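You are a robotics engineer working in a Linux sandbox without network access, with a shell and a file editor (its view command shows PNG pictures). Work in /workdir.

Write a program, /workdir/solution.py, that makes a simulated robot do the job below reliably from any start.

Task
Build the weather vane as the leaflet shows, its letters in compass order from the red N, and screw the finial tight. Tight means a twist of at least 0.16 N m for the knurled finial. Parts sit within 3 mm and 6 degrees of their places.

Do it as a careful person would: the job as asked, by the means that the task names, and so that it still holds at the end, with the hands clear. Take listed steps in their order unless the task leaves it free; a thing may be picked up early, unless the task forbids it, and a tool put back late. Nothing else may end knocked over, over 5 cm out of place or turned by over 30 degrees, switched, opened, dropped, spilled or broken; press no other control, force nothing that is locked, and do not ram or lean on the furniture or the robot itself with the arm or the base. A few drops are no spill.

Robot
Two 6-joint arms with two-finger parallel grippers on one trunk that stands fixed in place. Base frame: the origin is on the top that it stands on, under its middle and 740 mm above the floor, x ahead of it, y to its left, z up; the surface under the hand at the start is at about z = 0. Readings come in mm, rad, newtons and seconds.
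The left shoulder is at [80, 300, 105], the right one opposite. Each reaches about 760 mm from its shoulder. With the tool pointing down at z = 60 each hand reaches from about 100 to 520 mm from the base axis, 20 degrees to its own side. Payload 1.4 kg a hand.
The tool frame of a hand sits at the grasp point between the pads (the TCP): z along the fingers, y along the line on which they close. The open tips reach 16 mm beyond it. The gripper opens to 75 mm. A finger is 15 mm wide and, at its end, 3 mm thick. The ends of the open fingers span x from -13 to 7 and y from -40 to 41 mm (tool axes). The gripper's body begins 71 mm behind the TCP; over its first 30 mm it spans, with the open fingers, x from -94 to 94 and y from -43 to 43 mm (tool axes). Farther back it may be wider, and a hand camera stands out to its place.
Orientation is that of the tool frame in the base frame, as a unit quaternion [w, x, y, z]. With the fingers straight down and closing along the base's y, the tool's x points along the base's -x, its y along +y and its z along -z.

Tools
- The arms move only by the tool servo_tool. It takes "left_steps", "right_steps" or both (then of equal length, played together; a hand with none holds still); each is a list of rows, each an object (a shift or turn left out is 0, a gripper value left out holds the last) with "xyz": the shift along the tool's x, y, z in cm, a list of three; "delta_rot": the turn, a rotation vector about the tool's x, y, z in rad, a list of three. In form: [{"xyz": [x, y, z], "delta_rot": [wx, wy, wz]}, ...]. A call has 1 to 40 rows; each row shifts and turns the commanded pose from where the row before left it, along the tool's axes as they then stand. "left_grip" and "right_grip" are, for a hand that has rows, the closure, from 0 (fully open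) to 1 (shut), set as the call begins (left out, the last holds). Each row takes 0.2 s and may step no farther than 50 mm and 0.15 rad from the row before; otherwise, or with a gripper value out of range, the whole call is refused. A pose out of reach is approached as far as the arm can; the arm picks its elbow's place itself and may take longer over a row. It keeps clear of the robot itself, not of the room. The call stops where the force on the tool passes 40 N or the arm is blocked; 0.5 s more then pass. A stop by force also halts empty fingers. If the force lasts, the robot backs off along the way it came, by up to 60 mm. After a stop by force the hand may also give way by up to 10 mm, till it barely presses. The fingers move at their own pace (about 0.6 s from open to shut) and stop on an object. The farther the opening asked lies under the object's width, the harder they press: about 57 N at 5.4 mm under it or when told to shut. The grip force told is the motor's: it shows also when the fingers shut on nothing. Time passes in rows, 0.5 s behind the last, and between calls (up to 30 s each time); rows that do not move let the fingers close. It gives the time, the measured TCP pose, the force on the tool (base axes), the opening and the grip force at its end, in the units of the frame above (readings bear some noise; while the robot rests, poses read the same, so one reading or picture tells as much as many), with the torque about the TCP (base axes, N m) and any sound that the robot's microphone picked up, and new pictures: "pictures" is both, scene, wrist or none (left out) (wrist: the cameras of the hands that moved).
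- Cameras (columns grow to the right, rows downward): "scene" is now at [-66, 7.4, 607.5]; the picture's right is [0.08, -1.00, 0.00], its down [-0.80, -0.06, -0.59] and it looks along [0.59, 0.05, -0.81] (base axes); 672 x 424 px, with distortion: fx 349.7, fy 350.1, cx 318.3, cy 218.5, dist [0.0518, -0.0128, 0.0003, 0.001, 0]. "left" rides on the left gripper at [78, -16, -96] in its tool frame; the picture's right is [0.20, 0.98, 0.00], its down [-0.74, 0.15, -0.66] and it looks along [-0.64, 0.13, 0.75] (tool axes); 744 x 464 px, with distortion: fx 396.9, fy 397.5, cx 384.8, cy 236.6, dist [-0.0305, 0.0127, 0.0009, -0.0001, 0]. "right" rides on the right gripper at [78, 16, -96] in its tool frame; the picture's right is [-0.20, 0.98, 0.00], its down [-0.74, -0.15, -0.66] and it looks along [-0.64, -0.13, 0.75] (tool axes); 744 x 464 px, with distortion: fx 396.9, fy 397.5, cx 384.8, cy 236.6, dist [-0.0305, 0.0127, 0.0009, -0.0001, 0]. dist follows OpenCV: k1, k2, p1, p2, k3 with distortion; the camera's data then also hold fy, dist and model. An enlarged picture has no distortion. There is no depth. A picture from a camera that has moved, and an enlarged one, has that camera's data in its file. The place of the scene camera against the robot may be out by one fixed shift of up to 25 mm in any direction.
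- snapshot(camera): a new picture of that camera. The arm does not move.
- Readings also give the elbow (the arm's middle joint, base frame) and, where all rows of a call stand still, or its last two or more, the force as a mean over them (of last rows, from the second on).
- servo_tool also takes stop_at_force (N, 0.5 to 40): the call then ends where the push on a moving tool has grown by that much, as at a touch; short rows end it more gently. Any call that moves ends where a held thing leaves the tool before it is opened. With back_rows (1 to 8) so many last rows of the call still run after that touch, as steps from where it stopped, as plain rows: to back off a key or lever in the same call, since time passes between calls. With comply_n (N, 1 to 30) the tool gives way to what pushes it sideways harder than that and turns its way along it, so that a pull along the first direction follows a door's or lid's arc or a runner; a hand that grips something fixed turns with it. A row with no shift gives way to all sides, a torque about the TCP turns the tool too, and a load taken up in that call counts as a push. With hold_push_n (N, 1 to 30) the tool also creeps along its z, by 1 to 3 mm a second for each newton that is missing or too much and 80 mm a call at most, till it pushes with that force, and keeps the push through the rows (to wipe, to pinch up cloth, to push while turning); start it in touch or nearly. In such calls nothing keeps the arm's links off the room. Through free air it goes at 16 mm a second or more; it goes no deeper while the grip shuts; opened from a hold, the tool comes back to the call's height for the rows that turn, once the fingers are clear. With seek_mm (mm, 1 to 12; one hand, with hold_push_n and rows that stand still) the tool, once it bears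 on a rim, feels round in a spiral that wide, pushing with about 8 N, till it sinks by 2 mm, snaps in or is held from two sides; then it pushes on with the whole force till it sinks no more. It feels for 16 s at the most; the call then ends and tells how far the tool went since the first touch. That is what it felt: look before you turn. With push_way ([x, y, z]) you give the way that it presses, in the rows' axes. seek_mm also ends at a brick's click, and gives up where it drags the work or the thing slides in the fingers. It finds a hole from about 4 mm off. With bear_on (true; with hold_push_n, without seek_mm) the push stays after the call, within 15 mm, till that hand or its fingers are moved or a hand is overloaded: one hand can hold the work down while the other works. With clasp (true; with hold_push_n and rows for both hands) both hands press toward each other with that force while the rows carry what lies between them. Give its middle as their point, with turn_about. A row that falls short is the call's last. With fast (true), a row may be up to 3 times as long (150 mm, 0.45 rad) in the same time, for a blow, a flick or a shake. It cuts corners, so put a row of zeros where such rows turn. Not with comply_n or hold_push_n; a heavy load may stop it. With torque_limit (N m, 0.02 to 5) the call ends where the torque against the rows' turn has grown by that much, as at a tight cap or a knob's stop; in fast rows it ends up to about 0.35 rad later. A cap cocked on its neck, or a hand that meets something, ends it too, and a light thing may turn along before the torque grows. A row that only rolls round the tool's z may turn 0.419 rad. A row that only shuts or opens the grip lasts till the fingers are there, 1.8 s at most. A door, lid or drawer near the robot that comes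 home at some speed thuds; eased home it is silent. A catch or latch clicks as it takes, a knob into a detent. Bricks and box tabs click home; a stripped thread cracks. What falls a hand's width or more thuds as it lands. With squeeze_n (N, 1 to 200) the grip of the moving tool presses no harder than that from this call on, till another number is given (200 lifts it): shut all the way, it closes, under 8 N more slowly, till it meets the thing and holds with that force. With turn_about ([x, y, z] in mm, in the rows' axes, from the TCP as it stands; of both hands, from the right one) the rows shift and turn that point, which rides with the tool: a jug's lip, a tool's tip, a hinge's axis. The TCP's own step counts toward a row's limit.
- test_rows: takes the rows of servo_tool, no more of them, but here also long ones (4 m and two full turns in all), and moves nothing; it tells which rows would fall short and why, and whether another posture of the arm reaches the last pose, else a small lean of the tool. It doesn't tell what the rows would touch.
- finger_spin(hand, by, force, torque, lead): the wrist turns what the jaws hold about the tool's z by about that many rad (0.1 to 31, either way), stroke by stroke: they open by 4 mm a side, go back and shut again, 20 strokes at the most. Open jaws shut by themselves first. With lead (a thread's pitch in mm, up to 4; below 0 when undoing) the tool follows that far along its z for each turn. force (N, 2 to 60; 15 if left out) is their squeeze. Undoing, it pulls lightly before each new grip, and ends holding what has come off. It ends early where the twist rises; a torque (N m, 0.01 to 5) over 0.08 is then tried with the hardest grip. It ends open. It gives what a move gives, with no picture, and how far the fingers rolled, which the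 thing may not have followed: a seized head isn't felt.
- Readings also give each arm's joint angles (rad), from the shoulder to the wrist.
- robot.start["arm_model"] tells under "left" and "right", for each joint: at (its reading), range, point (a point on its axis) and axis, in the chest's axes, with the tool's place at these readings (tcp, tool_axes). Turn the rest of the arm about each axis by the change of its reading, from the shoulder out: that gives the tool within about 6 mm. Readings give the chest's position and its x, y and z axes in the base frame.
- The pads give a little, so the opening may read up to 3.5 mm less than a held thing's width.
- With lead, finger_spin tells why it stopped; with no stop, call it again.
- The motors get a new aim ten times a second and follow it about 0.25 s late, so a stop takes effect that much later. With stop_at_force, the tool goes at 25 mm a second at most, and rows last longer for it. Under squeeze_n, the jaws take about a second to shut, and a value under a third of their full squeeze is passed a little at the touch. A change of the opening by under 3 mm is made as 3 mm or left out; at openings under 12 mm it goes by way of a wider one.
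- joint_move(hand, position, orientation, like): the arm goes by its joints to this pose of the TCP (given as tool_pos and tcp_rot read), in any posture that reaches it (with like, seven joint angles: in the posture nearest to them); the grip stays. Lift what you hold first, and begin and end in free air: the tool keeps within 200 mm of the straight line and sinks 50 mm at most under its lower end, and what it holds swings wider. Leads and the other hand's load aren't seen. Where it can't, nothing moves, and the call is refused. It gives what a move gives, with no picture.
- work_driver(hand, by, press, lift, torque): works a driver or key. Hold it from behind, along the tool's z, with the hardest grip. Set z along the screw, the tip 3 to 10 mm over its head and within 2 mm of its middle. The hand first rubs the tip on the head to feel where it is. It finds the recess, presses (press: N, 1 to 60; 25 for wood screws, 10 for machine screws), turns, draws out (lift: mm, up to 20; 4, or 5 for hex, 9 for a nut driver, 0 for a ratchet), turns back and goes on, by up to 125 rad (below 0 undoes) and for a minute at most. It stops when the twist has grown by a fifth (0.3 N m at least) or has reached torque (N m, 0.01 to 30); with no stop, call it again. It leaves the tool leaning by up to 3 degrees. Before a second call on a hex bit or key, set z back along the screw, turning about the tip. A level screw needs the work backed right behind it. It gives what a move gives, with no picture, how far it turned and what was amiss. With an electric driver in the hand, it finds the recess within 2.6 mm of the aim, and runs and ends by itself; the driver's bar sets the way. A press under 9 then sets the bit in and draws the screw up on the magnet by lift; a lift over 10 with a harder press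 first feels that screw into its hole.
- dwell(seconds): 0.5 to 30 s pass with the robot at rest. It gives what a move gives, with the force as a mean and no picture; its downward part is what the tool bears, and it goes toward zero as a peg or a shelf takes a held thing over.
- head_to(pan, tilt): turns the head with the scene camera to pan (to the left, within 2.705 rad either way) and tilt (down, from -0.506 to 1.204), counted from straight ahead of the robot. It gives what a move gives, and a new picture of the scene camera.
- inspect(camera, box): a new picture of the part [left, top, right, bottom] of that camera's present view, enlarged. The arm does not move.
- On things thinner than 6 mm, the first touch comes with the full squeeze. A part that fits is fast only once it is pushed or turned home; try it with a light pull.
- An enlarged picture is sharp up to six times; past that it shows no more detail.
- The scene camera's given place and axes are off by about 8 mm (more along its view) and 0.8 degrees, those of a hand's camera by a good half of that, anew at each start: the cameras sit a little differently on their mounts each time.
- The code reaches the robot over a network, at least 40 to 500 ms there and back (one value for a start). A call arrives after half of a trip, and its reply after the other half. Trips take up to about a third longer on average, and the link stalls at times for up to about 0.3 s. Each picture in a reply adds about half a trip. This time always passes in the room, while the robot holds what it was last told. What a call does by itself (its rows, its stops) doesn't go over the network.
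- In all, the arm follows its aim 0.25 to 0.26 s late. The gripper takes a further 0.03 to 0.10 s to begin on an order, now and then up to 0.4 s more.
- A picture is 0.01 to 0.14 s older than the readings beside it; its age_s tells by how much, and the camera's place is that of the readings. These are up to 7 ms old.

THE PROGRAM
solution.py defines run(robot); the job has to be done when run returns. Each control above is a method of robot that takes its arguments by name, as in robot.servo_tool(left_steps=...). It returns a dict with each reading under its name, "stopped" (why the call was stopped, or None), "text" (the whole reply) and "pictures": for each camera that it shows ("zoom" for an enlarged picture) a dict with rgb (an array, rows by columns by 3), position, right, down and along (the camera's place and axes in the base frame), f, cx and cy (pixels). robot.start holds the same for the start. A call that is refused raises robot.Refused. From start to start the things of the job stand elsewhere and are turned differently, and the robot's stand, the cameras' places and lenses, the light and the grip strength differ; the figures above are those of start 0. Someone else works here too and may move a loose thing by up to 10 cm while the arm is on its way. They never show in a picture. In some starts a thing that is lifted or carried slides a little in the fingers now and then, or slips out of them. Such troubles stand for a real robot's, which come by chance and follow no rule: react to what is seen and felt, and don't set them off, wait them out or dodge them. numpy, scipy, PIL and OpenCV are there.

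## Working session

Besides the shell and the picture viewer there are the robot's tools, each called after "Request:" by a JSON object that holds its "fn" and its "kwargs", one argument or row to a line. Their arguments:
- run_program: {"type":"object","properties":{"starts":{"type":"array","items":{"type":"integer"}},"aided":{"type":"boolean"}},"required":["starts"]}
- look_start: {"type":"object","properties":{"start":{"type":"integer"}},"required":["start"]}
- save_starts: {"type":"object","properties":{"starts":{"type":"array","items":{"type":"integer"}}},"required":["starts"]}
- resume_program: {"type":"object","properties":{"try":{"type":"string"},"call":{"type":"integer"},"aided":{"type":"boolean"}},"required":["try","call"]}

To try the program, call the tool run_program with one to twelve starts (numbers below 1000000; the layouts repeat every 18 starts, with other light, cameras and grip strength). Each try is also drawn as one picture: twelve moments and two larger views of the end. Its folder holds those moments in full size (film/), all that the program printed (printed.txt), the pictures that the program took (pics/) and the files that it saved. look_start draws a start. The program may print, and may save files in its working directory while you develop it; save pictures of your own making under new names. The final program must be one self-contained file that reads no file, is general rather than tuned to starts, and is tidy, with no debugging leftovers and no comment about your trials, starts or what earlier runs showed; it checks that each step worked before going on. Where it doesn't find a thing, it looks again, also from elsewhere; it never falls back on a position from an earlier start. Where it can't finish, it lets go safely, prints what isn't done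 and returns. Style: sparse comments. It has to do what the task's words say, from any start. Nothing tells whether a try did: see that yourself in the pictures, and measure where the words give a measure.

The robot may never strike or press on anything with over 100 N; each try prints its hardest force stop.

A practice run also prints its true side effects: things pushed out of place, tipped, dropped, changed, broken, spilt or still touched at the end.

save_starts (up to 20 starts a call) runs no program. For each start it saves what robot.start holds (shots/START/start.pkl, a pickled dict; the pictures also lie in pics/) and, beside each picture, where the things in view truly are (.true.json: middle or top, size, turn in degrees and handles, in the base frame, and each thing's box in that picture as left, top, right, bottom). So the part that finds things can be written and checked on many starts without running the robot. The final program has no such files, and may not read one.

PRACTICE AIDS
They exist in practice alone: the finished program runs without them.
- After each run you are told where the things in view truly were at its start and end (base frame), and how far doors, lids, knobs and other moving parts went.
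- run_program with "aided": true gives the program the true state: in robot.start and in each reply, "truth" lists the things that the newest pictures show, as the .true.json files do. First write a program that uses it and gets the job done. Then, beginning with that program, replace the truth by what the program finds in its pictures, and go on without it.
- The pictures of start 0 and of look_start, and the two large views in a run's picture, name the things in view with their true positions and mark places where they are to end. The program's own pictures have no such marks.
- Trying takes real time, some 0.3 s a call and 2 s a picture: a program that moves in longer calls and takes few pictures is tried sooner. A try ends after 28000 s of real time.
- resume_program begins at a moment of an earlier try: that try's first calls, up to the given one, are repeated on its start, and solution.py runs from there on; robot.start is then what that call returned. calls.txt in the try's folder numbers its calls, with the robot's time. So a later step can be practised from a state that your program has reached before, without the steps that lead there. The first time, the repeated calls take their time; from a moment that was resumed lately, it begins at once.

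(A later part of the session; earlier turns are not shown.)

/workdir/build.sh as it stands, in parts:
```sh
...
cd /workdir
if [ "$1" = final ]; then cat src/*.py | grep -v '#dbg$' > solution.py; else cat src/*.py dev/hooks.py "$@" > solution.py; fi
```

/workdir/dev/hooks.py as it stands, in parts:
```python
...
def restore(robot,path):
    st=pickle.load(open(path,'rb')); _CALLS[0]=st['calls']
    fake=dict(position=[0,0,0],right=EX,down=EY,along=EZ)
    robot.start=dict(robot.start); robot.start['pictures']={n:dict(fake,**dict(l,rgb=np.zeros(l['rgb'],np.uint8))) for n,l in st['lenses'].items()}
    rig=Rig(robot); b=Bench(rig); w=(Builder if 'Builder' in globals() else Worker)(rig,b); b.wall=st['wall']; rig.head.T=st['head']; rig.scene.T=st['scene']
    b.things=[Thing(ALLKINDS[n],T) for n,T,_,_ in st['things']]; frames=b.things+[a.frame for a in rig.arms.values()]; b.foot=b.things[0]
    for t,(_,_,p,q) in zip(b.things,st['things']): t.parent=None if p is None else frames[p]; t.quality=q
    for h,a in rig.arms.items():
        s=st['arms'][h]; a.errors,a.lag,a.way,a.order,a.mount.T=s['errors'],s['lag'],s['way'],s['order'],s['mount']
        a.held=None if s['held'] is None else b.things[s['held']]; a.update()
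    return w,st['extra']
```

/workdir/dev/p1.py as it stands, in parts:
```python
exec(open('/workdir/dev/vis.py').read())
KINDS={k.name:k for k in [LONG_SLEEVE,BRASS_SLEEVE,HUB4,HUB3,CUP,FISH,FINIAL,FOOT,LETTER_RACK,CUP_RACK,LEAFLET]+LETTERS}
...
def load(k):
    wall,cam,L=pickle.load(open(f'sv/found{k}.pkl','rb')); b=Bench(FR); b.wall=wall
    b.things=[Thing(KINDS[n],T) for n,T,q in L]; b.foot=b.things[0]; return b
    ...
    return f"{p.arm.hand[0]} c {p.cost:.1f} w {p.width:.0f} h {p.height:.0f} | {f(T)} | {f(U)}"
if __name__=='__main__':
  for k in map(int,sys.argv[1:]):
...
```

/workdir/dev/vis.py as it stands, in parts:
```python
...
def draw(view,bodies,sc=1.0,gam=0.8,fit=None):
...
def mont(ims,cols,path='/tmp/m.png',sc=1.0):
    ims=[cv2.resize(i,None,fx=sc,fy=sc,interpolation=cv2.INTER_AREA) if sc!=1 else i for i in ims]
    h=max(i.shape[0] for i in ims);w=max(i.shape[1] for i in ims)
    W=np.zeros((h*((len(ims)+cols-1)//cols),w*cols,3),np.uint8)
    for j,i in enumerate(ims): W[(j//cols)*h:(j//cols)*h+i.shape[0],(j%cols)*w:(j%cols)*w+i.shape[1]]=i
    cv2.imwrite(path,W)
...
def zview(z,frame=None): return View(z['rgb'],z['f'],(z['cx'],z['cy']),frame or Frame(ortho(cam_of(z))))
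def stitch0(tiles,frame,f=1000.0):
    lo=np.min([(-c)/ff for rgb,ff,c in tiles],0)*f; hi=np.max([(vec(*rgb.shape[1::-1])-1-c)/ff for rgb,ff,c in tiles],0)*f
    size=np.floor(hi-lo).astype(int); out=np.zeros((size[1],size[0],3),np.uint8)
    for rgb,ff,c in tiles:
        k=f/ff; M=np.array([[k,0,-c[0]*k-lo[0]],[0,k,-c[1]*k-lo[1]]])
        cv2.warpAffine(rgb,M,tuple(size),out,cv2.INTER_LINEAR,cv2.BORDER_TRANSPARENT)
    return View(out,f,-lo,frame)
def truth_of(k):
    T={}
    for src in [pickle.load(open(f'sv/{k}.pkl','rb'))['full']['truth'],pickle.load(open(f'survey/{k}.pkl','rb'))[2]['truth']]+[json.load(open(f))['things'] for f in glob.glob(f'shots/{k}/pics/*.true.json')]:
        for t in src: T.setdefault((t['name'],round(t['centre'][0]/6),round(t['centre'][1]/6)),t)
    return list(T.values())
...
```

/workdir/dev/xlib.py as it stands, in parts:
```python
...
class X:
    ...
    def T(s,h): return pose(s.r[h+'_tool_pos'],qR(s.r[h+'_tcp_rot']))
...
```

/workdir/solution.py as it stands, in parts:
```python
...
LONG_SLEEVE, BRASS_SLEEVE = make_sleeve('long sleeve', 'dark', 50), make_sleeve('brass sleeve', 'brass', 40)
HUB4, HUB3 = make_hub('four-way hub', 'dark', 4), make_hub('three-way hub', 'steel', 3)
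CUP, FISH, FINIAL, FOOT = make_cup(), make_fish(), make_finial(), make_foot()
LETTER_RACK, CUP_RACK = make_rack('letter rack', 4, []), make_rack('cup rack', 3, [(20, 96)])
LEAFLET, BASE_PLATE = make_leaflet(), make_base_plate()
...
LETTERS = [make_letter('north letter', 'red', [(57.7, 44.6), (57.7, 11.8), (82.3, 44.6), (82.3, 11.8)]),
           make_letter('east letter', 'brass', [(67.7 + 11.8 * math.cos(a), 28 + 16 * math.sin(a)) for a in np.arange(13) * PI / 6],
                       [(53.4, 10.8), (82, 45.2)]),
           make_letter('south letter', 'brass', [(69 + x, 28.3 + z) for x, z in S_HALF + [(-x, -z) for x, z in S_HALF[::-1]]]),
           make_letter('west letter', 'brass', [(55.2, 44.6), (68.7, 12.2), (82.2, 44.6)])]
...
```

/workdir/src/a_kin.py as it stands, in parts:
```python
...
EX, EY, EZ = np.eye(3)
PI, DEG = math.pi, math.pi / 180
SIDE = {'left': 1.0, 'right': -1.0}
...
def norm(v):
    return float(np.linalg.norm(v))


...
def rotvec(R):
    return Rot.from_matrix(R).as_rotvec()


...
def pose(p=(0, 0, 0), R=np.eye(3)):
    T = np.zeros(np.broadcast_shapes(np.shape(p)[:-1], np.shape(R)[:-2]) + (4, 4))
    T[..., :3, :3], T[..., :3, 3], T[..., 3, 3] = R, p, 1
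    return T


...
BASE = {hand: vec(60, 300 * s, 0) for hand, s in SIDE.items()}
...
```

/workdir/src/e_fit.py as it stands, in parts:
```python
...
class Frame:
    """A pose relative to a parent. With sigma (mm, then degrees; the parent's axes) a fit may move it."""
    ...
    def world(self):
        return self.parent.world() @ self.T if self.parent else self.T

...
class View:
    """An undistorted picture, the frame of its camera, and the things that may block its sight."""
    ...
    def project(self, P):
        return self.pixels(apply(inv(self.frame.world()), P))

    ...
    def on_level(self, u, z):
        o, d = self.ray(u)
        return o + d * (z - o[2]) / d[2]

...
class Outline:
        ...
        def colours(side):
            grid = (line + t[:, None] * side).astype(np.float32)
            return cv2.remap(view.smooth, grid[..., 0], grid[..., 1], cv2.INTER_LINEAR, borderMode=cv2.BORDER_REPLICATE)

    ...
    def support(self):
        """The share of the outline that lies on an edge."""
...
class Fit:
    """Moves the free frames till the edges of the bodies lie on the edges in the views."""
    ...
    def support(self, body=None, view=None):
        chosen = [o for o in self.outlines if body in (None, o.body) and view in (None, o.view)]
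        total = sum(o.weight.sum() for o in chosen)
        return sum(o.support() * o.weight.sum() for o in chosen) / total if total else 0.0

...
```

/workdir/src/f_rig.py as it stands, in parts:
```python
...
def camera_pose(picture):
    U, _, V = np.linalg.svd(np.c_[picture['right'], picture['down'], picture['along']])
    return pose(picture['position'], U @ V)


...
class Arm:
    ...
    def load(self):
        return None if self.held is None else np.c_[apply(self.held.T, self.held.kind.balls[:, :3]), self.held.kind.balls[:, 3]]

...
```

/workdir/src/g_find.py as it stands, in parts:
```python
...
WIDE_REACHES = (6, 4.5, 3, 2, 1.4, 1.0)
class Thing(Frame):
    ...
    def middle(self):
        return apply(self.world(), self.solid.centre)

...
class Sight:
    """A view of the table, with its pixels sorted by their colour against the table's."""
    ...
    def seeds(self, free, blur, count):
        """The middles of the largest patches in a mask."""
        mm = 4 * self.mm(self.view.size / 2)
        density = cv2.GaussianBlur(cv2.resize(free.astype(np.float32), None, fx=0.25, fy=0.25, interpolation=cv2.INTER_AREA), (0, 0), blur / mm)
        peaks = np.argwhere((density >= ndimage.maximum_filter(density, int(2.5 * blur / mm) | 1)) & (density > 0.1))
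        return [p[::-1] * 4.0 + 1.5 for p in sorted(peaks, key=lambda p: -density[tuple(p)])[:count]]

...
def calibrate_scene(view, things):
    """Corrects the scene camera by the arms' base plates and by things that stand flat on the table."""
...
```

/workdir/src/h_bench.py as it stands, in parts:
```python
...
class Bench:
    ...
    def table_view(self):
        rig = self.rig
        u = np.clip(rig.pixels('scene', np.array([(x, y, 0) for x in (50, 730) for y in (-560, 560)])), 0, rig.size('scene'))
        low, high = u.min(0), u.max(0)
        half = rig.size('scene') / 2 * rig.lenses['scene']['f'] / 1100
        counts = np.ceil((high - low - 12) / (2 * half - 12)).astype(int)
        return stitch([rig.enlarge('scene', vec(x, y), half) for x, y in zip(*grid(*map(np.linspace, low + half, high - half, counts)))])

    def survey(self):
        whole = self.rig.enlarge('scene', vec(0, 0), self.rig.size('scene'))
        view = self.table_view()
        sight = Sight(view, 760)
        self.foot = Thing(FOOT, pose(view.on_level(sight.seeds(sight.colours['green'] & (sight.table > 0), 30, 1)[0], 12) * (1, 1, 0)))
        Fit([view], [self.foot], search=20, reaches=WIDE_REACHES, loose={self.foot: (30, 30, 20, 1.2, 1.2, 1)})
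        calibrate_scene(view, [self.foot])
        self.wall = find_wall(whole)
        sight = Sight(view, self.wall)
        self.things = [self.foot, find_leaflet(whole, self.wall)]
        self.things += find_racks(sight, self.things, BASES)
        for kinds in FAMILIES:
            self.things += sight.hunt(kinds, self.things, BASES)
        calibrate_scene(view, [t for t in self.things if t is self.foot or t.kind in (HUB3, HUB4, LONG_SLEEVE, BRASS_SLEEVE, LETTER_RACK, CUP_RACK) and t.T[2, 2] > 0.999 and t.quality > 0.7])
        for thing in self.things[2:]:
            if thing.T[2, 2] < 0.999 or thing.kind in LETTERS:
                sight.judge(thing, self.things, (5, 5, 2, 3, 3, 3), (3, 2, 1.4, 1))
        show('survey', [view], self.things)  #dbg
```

View /tmp/m.png

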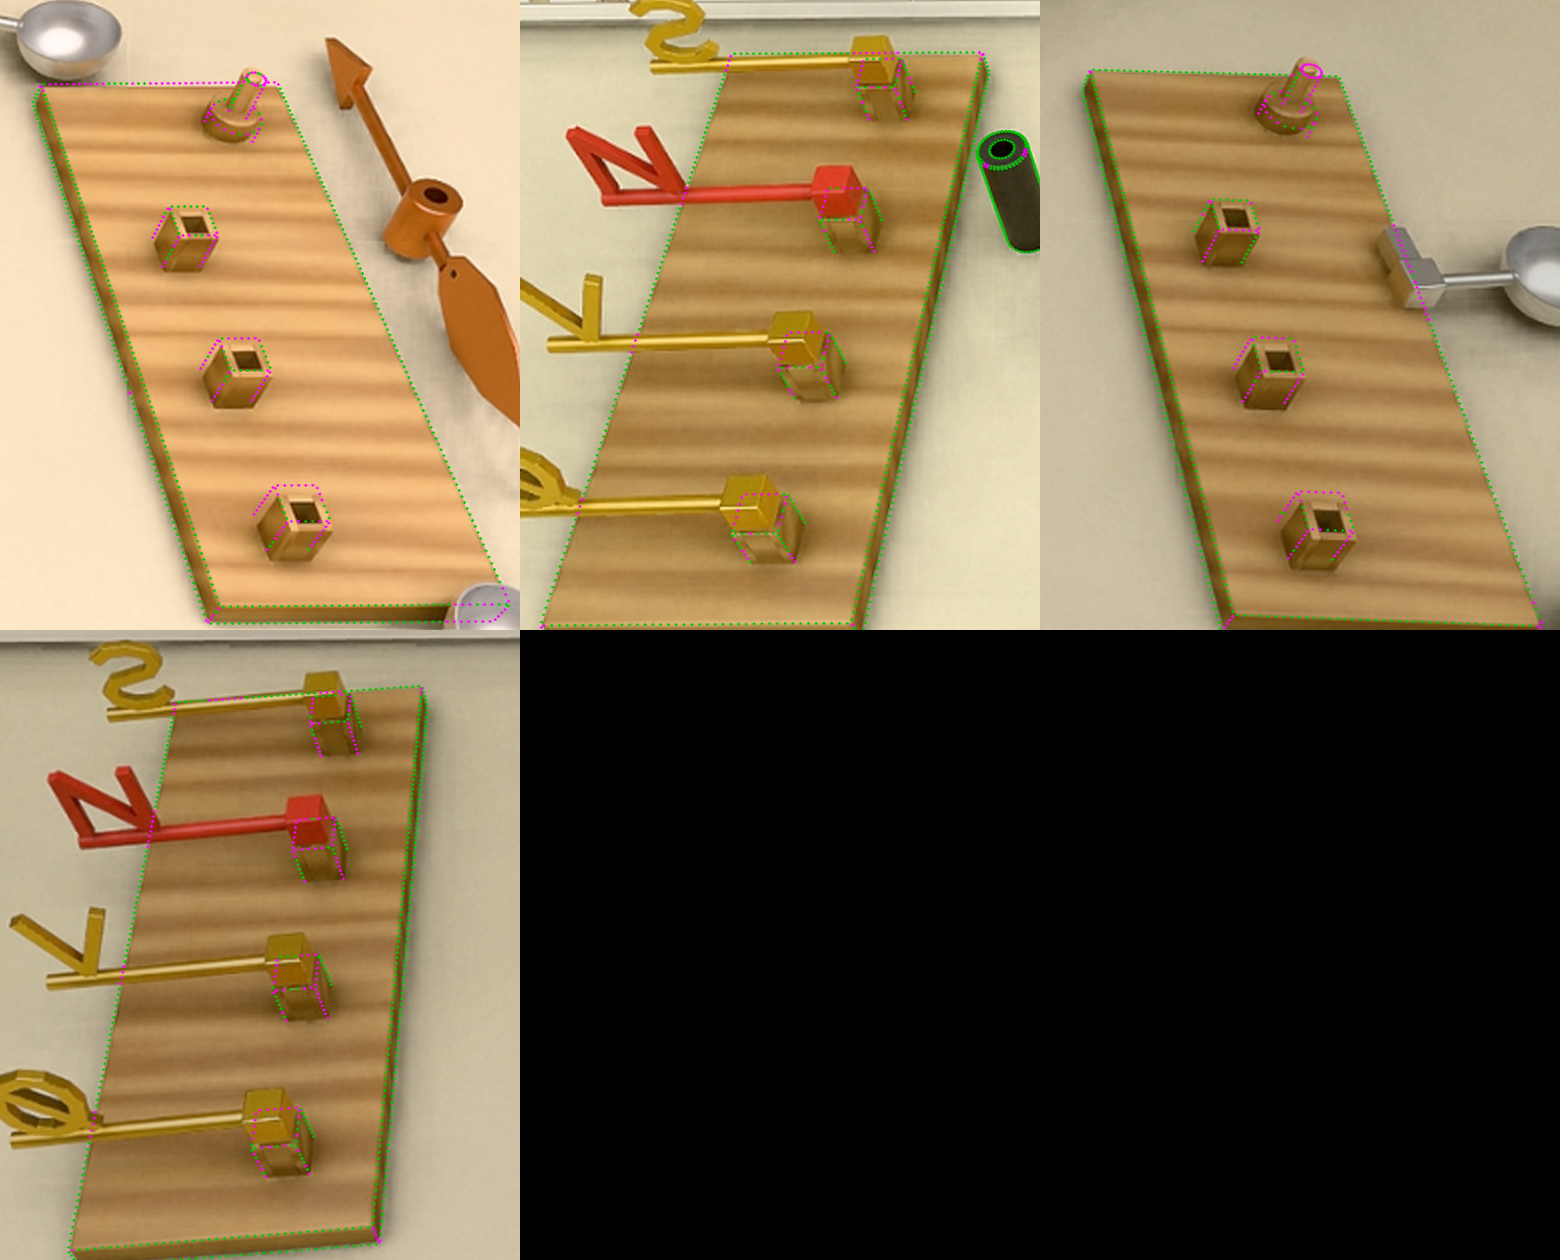

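```bash
cd /workdir && python3 - <<'E'
def sub(path,a,b,n=1):
    s=open(path).read(); assert a in s,(path,a); open(path,'w').write(s.replace(a,b,n))
sub('src/h_bench.py','''        view = self.table_view()
        sight = Sight(view, 760)''','''        view = self.table_view()
        keep_survey(whole, view)  #dbg
        self.interpret(whole, view)

    def interpret(self, whole, view):
        sight = Sight(view, 760)''')
open('dev/hooks.py','a').write('''def keep_survey(whole,view):
    if not os.path.exists('survey.pkl'): pickle.dump([(cv2.imencode('.png',v.rgb)[1],v.f,v.centre,v.frame.parent.T) for v in (whole,view)],open('survey.pkl','wb'))
''')
E
cat > dev/d4.py <<'E'
exec(open('/workdir/dev/vis.py').read())
def note(*a): pass
def show(*a): pass
KINDS=[LONG_SLEEVE,BRASS_SLEEVE,HUB4,HUB3,CUP,FISH,FINIAL,FOOT,CUP_RACK,LETTER_RACK]+LETTERS
def kind_of(name): return [k for k in (CUP_RACK,*KINDS) if k.name in name][0]
def views_of(a):
    if a.isdigit():
        k=int(a); d=pickle.load(open(f'sv/{k}.pkl','rb')); p=d['full']['pictures']['scene']
        head=Frame(camera_pose(p)); cam=Frame(pose(),head); v=stitch0(d['tiles'],cam)
        Km=np.array([[p['f'],0,p['cx']],[0,p['fy'],p['cy']],[0,0,1]]); ov=View(cv2.undistort(p['rgb'],Km,np.array(p['dist'])),p['f'],(p['cx'],p['cy']),cam)
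        return k,ov,v
    L=pickle.load(open(f'runs/{a}/survey.pkl','rb')); cam=Frame(pose(),Frame(L[0][3]))
    return (int(a.split('start')[1])%18,*[View(cv2.imdecode(b,1),f,c,cam) for b,f,c,_ in L])
def score(k,things):
    tr=truth_of(k); out=[]; used=set()
    for t in things:
        if t.kind is LEAFLET: continue
        c=t.middle(); e=min([(norm(c[:2]-x['centre'][:2]),i,x) for i,x in enumerate(tr) if kind_of(x['name']) is t.kind] or [(-1,-1,None)],key=lambda a:a[0])
        if e[2] is None: continue
        tilt=math.degrees(math.acos(np.clip(t.T[2,2],-1,1))); dt=abs(tilt-e[2]['tilt'])
        if e[0]<25: used.add(e[1])
        if e[0]>9 or dt>12 or t.quality<0.62: out.append(f"{t.kind.name[:6]} q{t.quality:.2f} e{e[0]:.0f}"+(f' tilt{tilt:.0f}/{e[2]["tilt"]}' if dt>12 else ''))
    return out+[f"MISS {kind_of(x['name']).name[:6]}{x['centre'][:2]}t{x['tilt']}".replace('.0','') for i,x in enumerate(tr) if i not in used]
if __name__=='__main__':
  for a in sys.argv[1:]:
    t0=time.time(); k,ov,v=views_of(a)
    b=Bench(None); b.interpret(ov,v)
    print(a,len(b.things),f'{time.time()-t0:.0f}s',' | '.join(score(k,b.things)),flush=True)
    if a.isdigit(): pickle.dump((b.wall,v.frame.world(),[(t.kind.name,t.world(),t.quality) for t in b.things]),open(f'sv/found{k}.pkl','wb'))
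    cv2.imwrite(f'/tmp/d_{a}.jpg',draw(v,b.things))
E
sed -i 's/Fit(\[view\], \[self.foot\], search=20, reaches=WIDE_REACHES, loose={self.foot: (30, 30, 20, 1.2, 1.2, 1)})/self.foot.quality = Fit([view], [self.foot], search=20, reaches=WIDE_REACHES, loose={self.foot: (30, 30, 20, 1.2, 1.2, 1)}).support()/' src/h_bench.py
cat > dev/par.sh <<'E'
#!/bin/bash
# par.sh script args...: splits args over two processes
s=$1; shift; a=(); b=(); i=0
for x in "$@"; do if ((i++%2)); then b+=($x); else a+=($x); fi; done
cd /workdir; python3 $s "${a[@]}" > /tmp/pa.txt 2>&1 & python3 $s "${b[@]}" > /tmp/pb.txt 2>&1; wait; cat /tmp/pa.txt /tmp/pb.txt
E
chmod +x dev/par.sh; dev/par.sh dev/d4.py $(seq 0 17) | sort -n
```

```text
0 12 13s four-w q0.69 e9 tilt179/0 | wind c q0.66 e250 tilt53/90 | MISS long s[373, 213]t0 | MISS north [393, 380]t2 | MISS east l[275, 430]t2 | MISS south [452, 356]t2 | MISS west l[334, 405]t2 | MISS wind c[476, -160]t50 | MISS fish p[524, -289]t3 | MISS letter[356, 375]t0
1 18 10s cup ra q0.57 e8 | south  q0.33 e2 | fish p q0.25 e4 tilt178/3 | wind c q0.28 e9 | wind c q0.46 e2
2 13 10s four-w q0.72 e7 tilt179/0 | finial q0.64 e122 tilt123/90 | wind c q0.70 e16 | MISS north [371, 322]t2 | MISS east l[243, 324]t2 | MISS south [435, 321]t2 | MISS west l[307, 323]t2 | MISS fish p[525, -214]t52 | MISS finial[376, 183]t90 | MISS letter[338, 303]t0
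3 13 11s cup ra q0.57 e630 | MISS north [305, 360]t2 | MISS east l[177, 372]t2 | MISS south [368, 353]t2 | MISS west l[241, 366]t2 | MISS finial[544, 55]t90 | MISS letter[271, 343]t0
4 14 12s cup ra q0.58 e514 | fish p q0.82 e2 tilt176/3 | MISS north [358, 162]t2 | MISS east l[237, 120]t2 | MISS south [418, 183]t2 | MISS west l[297, 141]t2
5 14 14s fish p q0.83 e9 tilt177/3 | wind c q0.63 e326 tilt19/90 | MISS north [394, 283]t2 | MISS east l[266, 283]t2 | MISS south [458, 282]t2 | MISS west l[330, 283]t2 | MISS wind c[462, -126]t90 | MISS letter[362, 263]t0
6 12 12s cup ra q0.55 e9 | cup ra q0.48 e609 | fish p q0.84 e4 tilt175/3 | MISS long s[545, -100]t0 | MISS north [326, 203]t2 | MISS east l[198, 202]t2 | MISS south [390, 204]t2 | MISS west l[262, 202]t2 | MISS long s[451, -122]t0
7 14 12s cup ra q0.55 e590 | fish p q0.81 e3 tilt176/3 | wind c q0.73 e464 tilt61/90 | MISS north [413, 270]t2 | MISS east l[286, 260]t2 | MISS south [477, 276]t2 | MISS west l[350, 265]t2 | MISS wind c[398, -421]t90 | MISS letter[383, 248]t0
8 13 10s four-w q0.79 e775 tilt132/0 | finial q0.74 e1 tilt41/90 | MISS four-w[355, 226]t0 | MISS north [367, 374]t2 | MISS east l[239, 373]t2 | MISS south [431, 374]t2 | MISS west l[303, 374]t2 | MISS fish p[580, -233]t3 | MISS letter[335, 354]t0
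9 17 10s west l q0.60 e5 | fish p q0.55 e9 | wind c q0.72 e241 tilt150/90 | MISS south [506, 278]t2 | MISS wind c[452, -61]t90
10 14 10s cup ra q0.59 e517 | MISS north [362, 229]t2 | MISS east l[235, 210]t2 | MISS south [425, 238]t2 | MISS west l[298, 219]t2
11 13 13s MISS north [390, 318]t2 | MISS east l[263, 333]t2 | MISS south [454, 310]t2 | MISS west l[327, 325]t2 | MISS fish p[309, -103]t3 | MISS letter[356, 302]t0
12 17 9s west l q0.55 e4 | south  q0.31 e3 | east l q0.36 e5 | north  q0.52 e3 | wind c q0.79 e295 tilt104/90 | MISS long s[588, 77]t0 | MISS wind c[492, -191]t81
13 14 14s cup ra q0.60 e524 | finial q0.60 e2 | wind c q0.62 e2 | wind c q0.36 e5 | wind c q0.30 e12 | MISS north [341, 309]t2 | MISS east l[216, 337]t2 | MISS south [403, 294]t2 | MISS west l[279, 323]t2 | MISS letter[305, 297]t0
14 12 13s cup ra q0.63 e591 | four-w q0.78 e6 tilt179/0 | wind c q0.81 e40 | three- q0.60 e1 | MISS long s[185, -229]t0 | MISS north [309, 190]t2 | MISS east l[188, 230]t2 | MISS south [370, 169]t2 | MISS west l[248, 210]t2 | MISS long s[318, 62]t0 | MISS wind c[610, -298]t90
15 14 16s cup ra q0.61 e514 | cup ra q0.60 e3 | wind c q0.69 e2 tilt99/112 | MISS north [432, 245]t2 | MISS east l[305, 230]t2 | MISS south [496, 252]t2 | MISS west l[369, 237]t2
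16 14 11s cup ra q0.52 e579 | four-w q0.82 e9 tilt180/0 | fish p q0.82 e3 tilt176/3 | wind c q0.58 e312 tilt52/90 | MISS north [417, 479]t2 | MISS east l[291, 463]t2 | MISS south [481, 488]t2 | MISS west l[354, 471]t2 | MISS wind c[627, -141]t90 | MISS letter[388, 456]t0
17 12 13s cup ra q0.59 e602 | MISS north [436, 312]t2 | MISS east l[308, 302]t2 | MISS south [500, 317]t2 | MISS west l[372, 307]t2 | MISS three-[598, -325]t0 | MISS fish p[610, -250]t105 | MISS letter[406, 290]t0
```

```bash
cd /workdir && python3 -c "
import cv2,numpy as np
ims=[cv2.imread(f'/tmp/d_{k}.jpg') for k in (4,1)]
W=max(i.shape[1] for i in ims)
out=np.vstack([np.pad(i,((0,0),(0,W-i.shape[1]),(0,0))) for i in ims]); cv2.imwrite('/tmp/m.png',cv2.resize(out,None,fx=1600/W,fy=1600/W,interpolation=cv2.INTER_AREA))"
cat > /tmp/t.py <<'E'
import sys; sys.argv=['x']
exec(open('/workdir/dev/d4.py').read())
cams=pickle.load(open('dev/cams.pkl','rb'))
for k in cams:
    _,ov,v=views_of(str(k)); s=Sight(v,760)
    foot=Thing(FOOT, pose(v.on_level(s.seeds(s.colours['green'] & (s.table > 0), 30, 1)[0], 12) * (1, 1, 0)))
    q=Fit([v], [foot], search=20, reaches=WIDE_REACHES, loose={foot: (30, 30, 20, 1.2, 1.2, 1)}).support()
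    a=v.frame.world(); calibrate_scene(v,[foot]); b=v.frame.world()
    print(k,round(q,2),a[:3,3]-cams[k][:3,3],b[:3,3]-cams[k][:3,3],rotvec(b[:3,:3]@cams[k][:3,:3].T)/DEG)
E
python3 /tmp/t.py
```

```text
0 0.91 [-9.64 -6.1  10.99] [-0.52  1.46 -4.81] [-0.05 -0.32 -0.04]
1 0.78 [  1.81 -31.32   2.53] [  7.28 -44.19  -3.52] [3.35 0.37 2.25]
2 0.86 [9.28 8.4  0.32] [ 3.9   0.26 -1.08] [-0.02  0.14  0.04]
3 0.9 [13.96  5.27 16.8 ] [ 36.97   7.56 -11.24] [-0.7   1.79  0.94]
4 0.74 [-6.3  11.07 -4.59] [-3.91  0.8  -1.56] [-0.06 -0.38 -0.01]
5 0.9 [-4.18  7.43 14.58] [-3.84 -0.62 -1.73] [ 0.05 -0.4   0.01]
6 0.84 [ -6.07 -15.85  -3.54] [17.28 -1.41  4.98] [0.13 1.63 0.04]
7 0.89 [-5.11 -7.21  8.53] [-2.05  0.79 -0.35] [-0.06 -0.2  -0.02]
8 0.85 [ 7.25 13.25 -1.1 ] [1.01 0.72 1.74] [-0.05  0.12 -0.03]
9 0.89 [-10.97  11.9   21.79] [0.18 0.39 0.7 ] [-0.02  0.02 -0.01]
10 0.88 [-30.87   5.81 -23.93] [ -9.37  15.1  -36.1 ] [-0.85 -2.48 -1.06]
11 0.91 [ 1.58  6.31 18.4 ] [-1.94  0.51  0.33] [-0.04 -0.17 -0.  ]
12 0.87 [-23.67  21.07 -23.81] [ -5.45   8.42 -37.78] [ 0.34 -2.02 -0.86]
13 0.89 [  7.45 -14.54 -23.36] [-15.6  -20.36 -10.22] [ 1.77 -1.63  0.54]
14 0.89 [-6.6  15.25 16.12] [ 1.93 -1.22  2.34] [0.11 0.22 0.04]
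15 0.83 [-7.42  8.82 17.87] [ 4.69 -5.01  0.99] [0.37 0.3  0.22]
16 0.88 [ 0.27 24.7  -6.04] [2.81 2.88 2.17] [-0.2   0.25 -0.18]
17 0.91 [  6.16 -22.35   6.62] [ 3.4  -3.38  0.68] [0.21 0.2  0.18]
```

View /tmp/m.png

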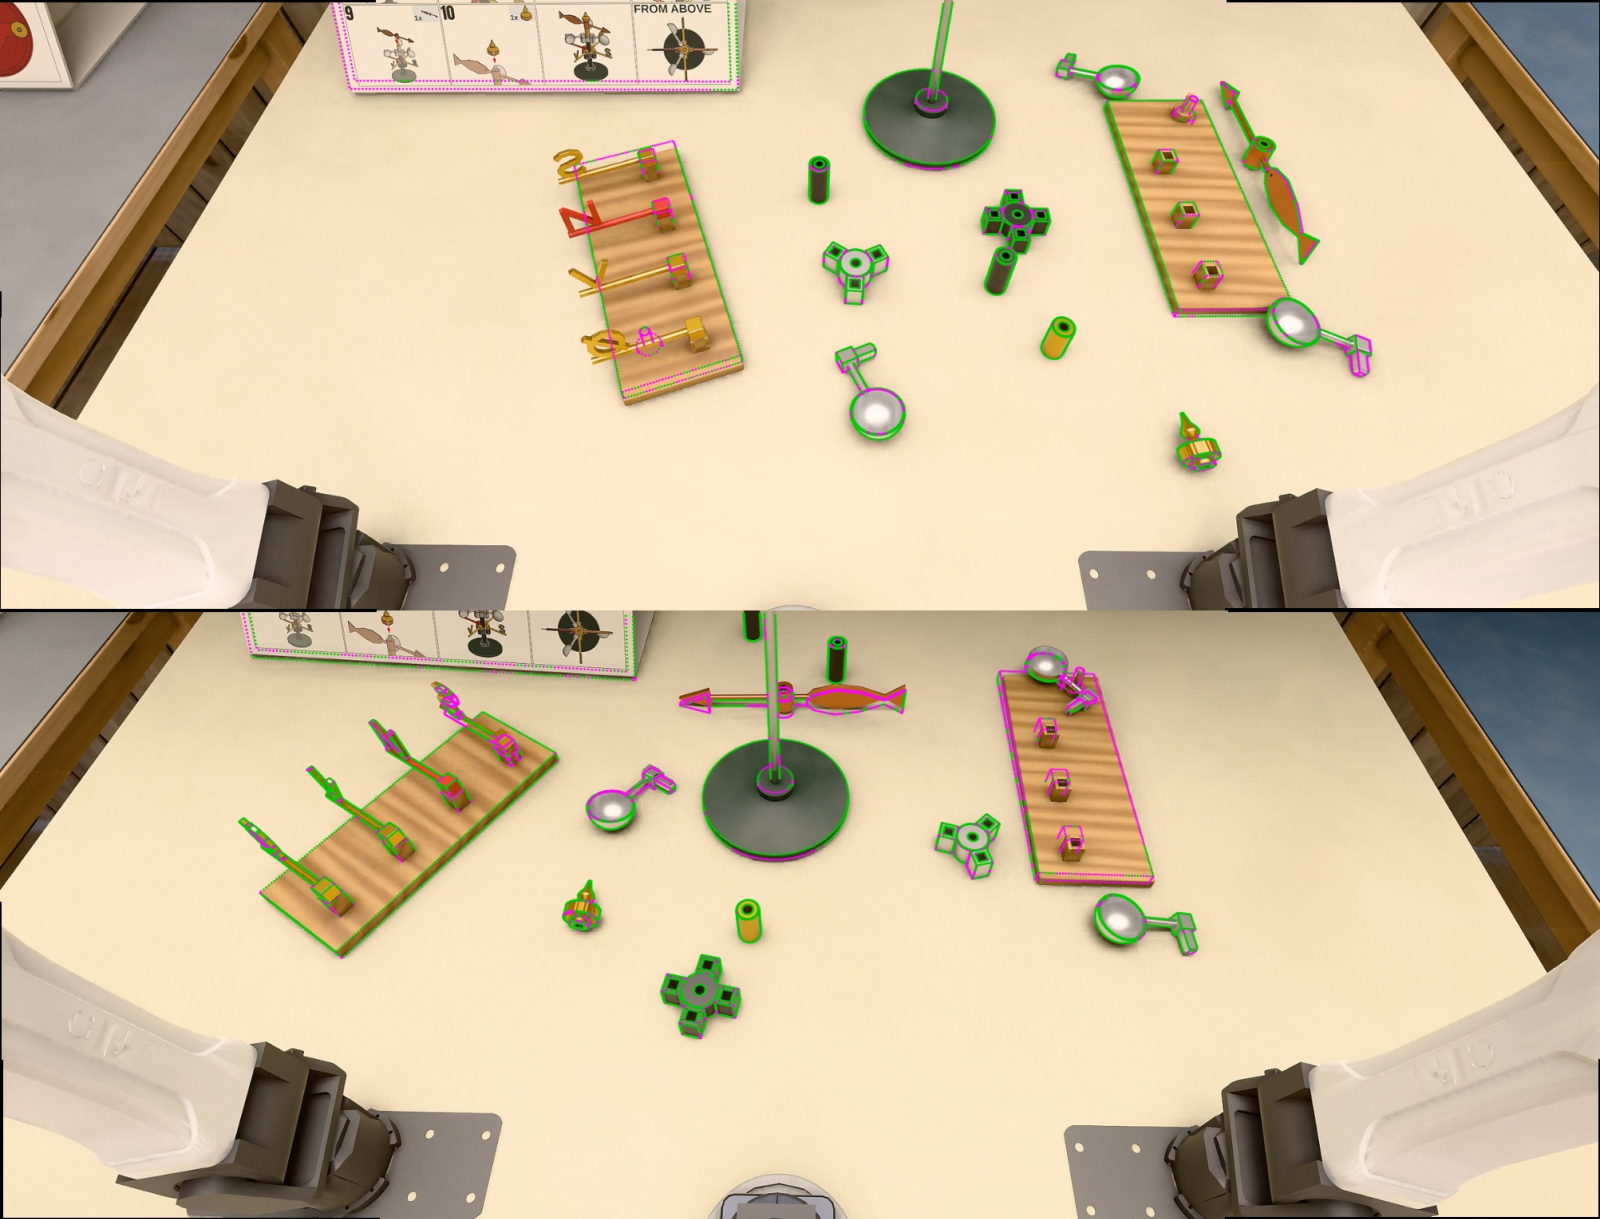

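```bash
cd /workdir && cat > /tmp/t.py <<'E'
import sys; sys.argv=['x']
exec(open('/workdir/dev/d4.py').read())
ims=[]
for k in (6,1,3,10,12,13,0,15):
    _,ov,v=views_of(str(k)); s=Sight(v,760)
    foot=Thing(FOOT, pose(v.on_level(s.seeds(s.colours['green'] & (s.table > 0), 30, 1)[0], 12) * (1, 1, 0)))
    q=Fit([v], [foot], search=20, reaches=WIDE_REACHES, loose={foot: (30, 30, 20, 1.2, 1.2, 1)}).support()
    calibrate_scene(v,[foot]); P=[Frame(pose(BASE[h]),solid=BASE_PLATE) for h in SIDE]
    im=draw(v,P+[foot])
    row=[]
    for c in (BASE['left']-(-10,70,0),BASE['right']+(10,70,0),foot.T[:3,3]+20*EZ):
        u=v.project(c).astype(int); a=np.pad(im,((200,200),(200,200),(0,0))); row.append(a[u[1]+70:u[1]+330,u[0]+70:u[0]+330])
    ims.append(np.hstack(row)); print(k,foot.T[:2,3]-[t for t in truth_of(k) if 'foot' in t['name']][0]['centre'][:2])
mont(ims,2)
E
python3 /tmp/t.py
```

```text
6 [-0.83  0.39]
1 [-0.21 -0.13]
3 [3.34 0.7 ]
10 [2.63 0.07]
12 [2.23 1.17]
13 [3.08 2.61]
0 [3.35 0.16]
15 [4.78 0.22]
```

View /tmp/m.png

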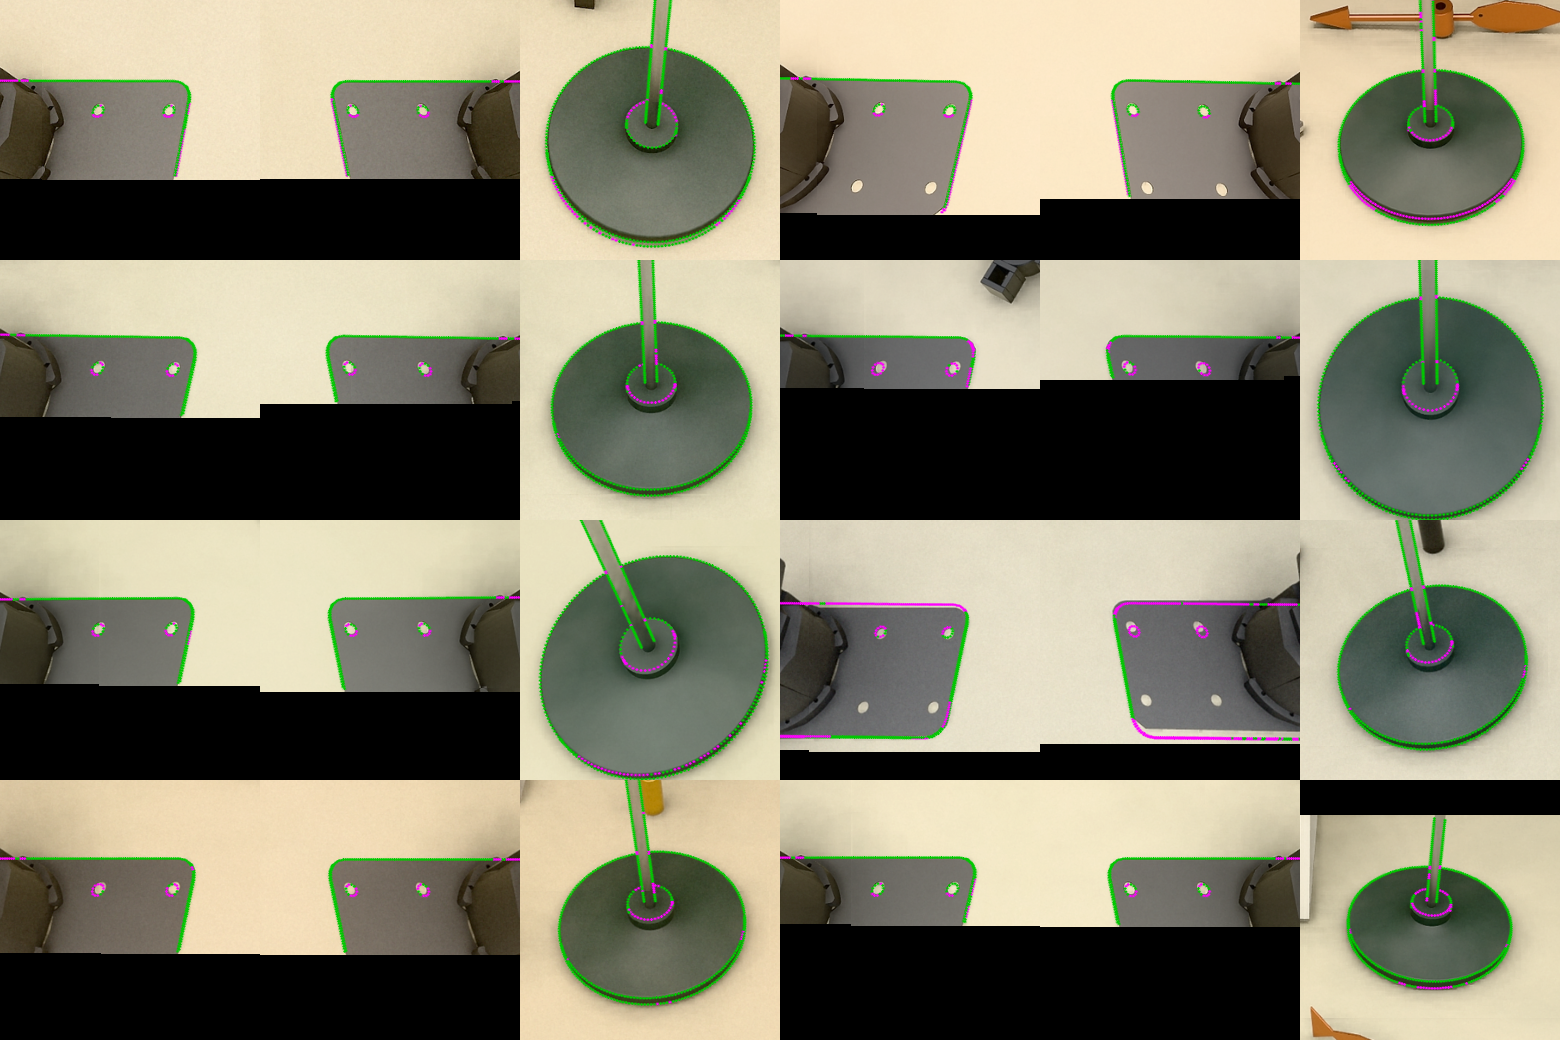

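```bash
cd /workdir && ls runs/015_start4/pics | sed -n '95,125p' | tr '\n' ' '; cat runs/015_start4/pics/094_zoom.json | head -c 700; grep -n "^9[0-9]" runs/015_start4/calls.txt | cut -c1-150
```

```text
084_zoom.json 084_zoom.png 086_zoom.json 086_zoom.png 087_zoom.json 087_zoom.png 088_zoom.json 088_zoom.png 091_zoom.json 091_zoom.png 092_zoom.json 092_zoom.png 093_zoom.json 093_zoom.png 095_zoom.json 095_zoom.png 096_zoom.json 096_zoom.png 097_zoom.json 097_zoom.png 100_zoom.json 100_zoom.png 101_zoom.json 101_zoom.png 102_zoom.json 102_zoom.png 104_zoom.json 104_zoom.png 105_zoom.json 105_zoom.png 106_zoom.json 90:90 130.0 s inspect
91:91 130.3 s inspect
92:92 132.9 s servo_tool
93:93 133.1 s inspect
94:94 133.4 s inspect
95:95 133.7 s inspect
96:96 135.2 s servo_tool
97:97 136.9 s servo_tool
98:98 137.2 s inspect
99:99 137.5 s inspectcat: runs/015_start4/pics/094_zoom.json: No such file or directory
```

```bash
cd /workdir && cat > /tmp/t.py <<'E'
exec(open('/workdir/dev/vis.py').read())
def pic(run,n):
    j=json.load(open(f'runs/{run}/pics/{n:03d}_zoom.json')); j['rgb']=cv2.imread(f'runs/{run}/pics/{n:03d}_zoom.png')[:,:,::-1]; return zview(j)
ims=[]
for n in (92,96,101,91):
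    v=pic('015_start4',n); f=Thing(FOOT,pose((516,-132,0))); print(v.size,v.f,v.frame.T[:3,3])
    ims.append((255*(v.rgb[:,:,::-1]/255.)**0.55).astype(np.uint8))
mont(ims,2)
E
python3 /tmp/t.py
```

```text
[744. 462.] 562.0 [ 422.1 -225.9  224.6]
[744. 462.] 562.0 [ 422.4 -226.2  183.2]
[744. 462.] 562.0 [ 421.6 -223.5  137.4]
[672. 422.] 2108.0 [-62.3  -0.  611.4]
```

View /tmp/m.png

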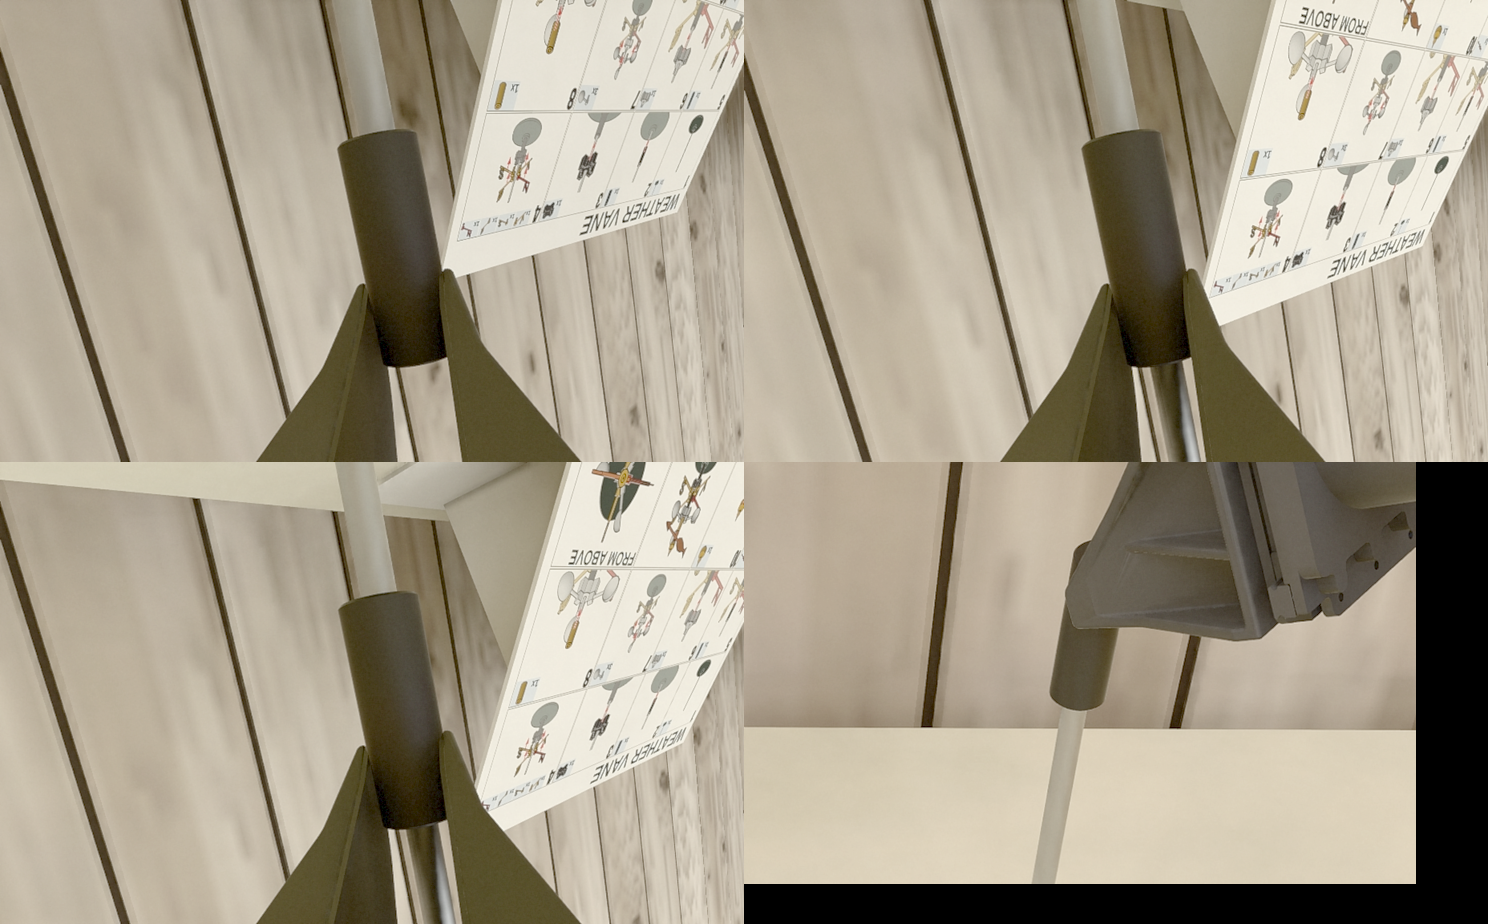

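```bash
cd /workdir && ls runs/015_start4/pics | grep png | sed -n '60,72p' | tr '\n' ' '; cat > /tmp/t.py <<'E'
exec(open('/workdir/dev/vis.py').read())
def pic(run,n):
    j=json.load(open(f'runs/{run}/pics/{n:03d}_zoom.json')); j['rgb']=cv2.imread(f'runs/{run}/pics/{n:03d}_zoom.png')[:,:,::-1]; return zview(j)
ims=[]
for fn in sorted(glob.glob('runs/015_start4/pics/*zoom.png')):
    n=int(os.path.basename(fn)[:3])
    if 104<=n<=118:
        v=pic('015_start4',n)
        if v.frame.T[2,3]<90 or v.frame.T[2,3]>500:
            print(n,v.size,v.f,v.frame.T[:3,3]); ims.append((255*(v.rgb[:,:,::-1]/255.)**0.55).astype(np.uint8))
mont(ims[-4:],2)
E
python3 /tmp/t.py
```

```text
102_zoom.png 104_zoom.png 105_zoom.png 106_zoom.png 109_zoom.png 110_zoom.png 111_zoom.png 114_zoom.png 115_zoom.png 116_zoom.png 120_zoom.png 121_zoom.png 122_zoom.png 104 [672. 422.] 2103.4 [-62.3  -0.  611.4]
105 [744. 462.] 562.0 [ 421.9 -223.7   89.8]
109 [672. 422.] 2079.4 [-62.3  -0.  611.4]
110 [744. 462.] 562.0 [ 421.4 -223.2   52.4]
114 [672. 422.] 2079.4 [-62.3  -0.  611.4]
115 [744. 462.] 1173.3 [ 401.4 -247.5   70.3]
```

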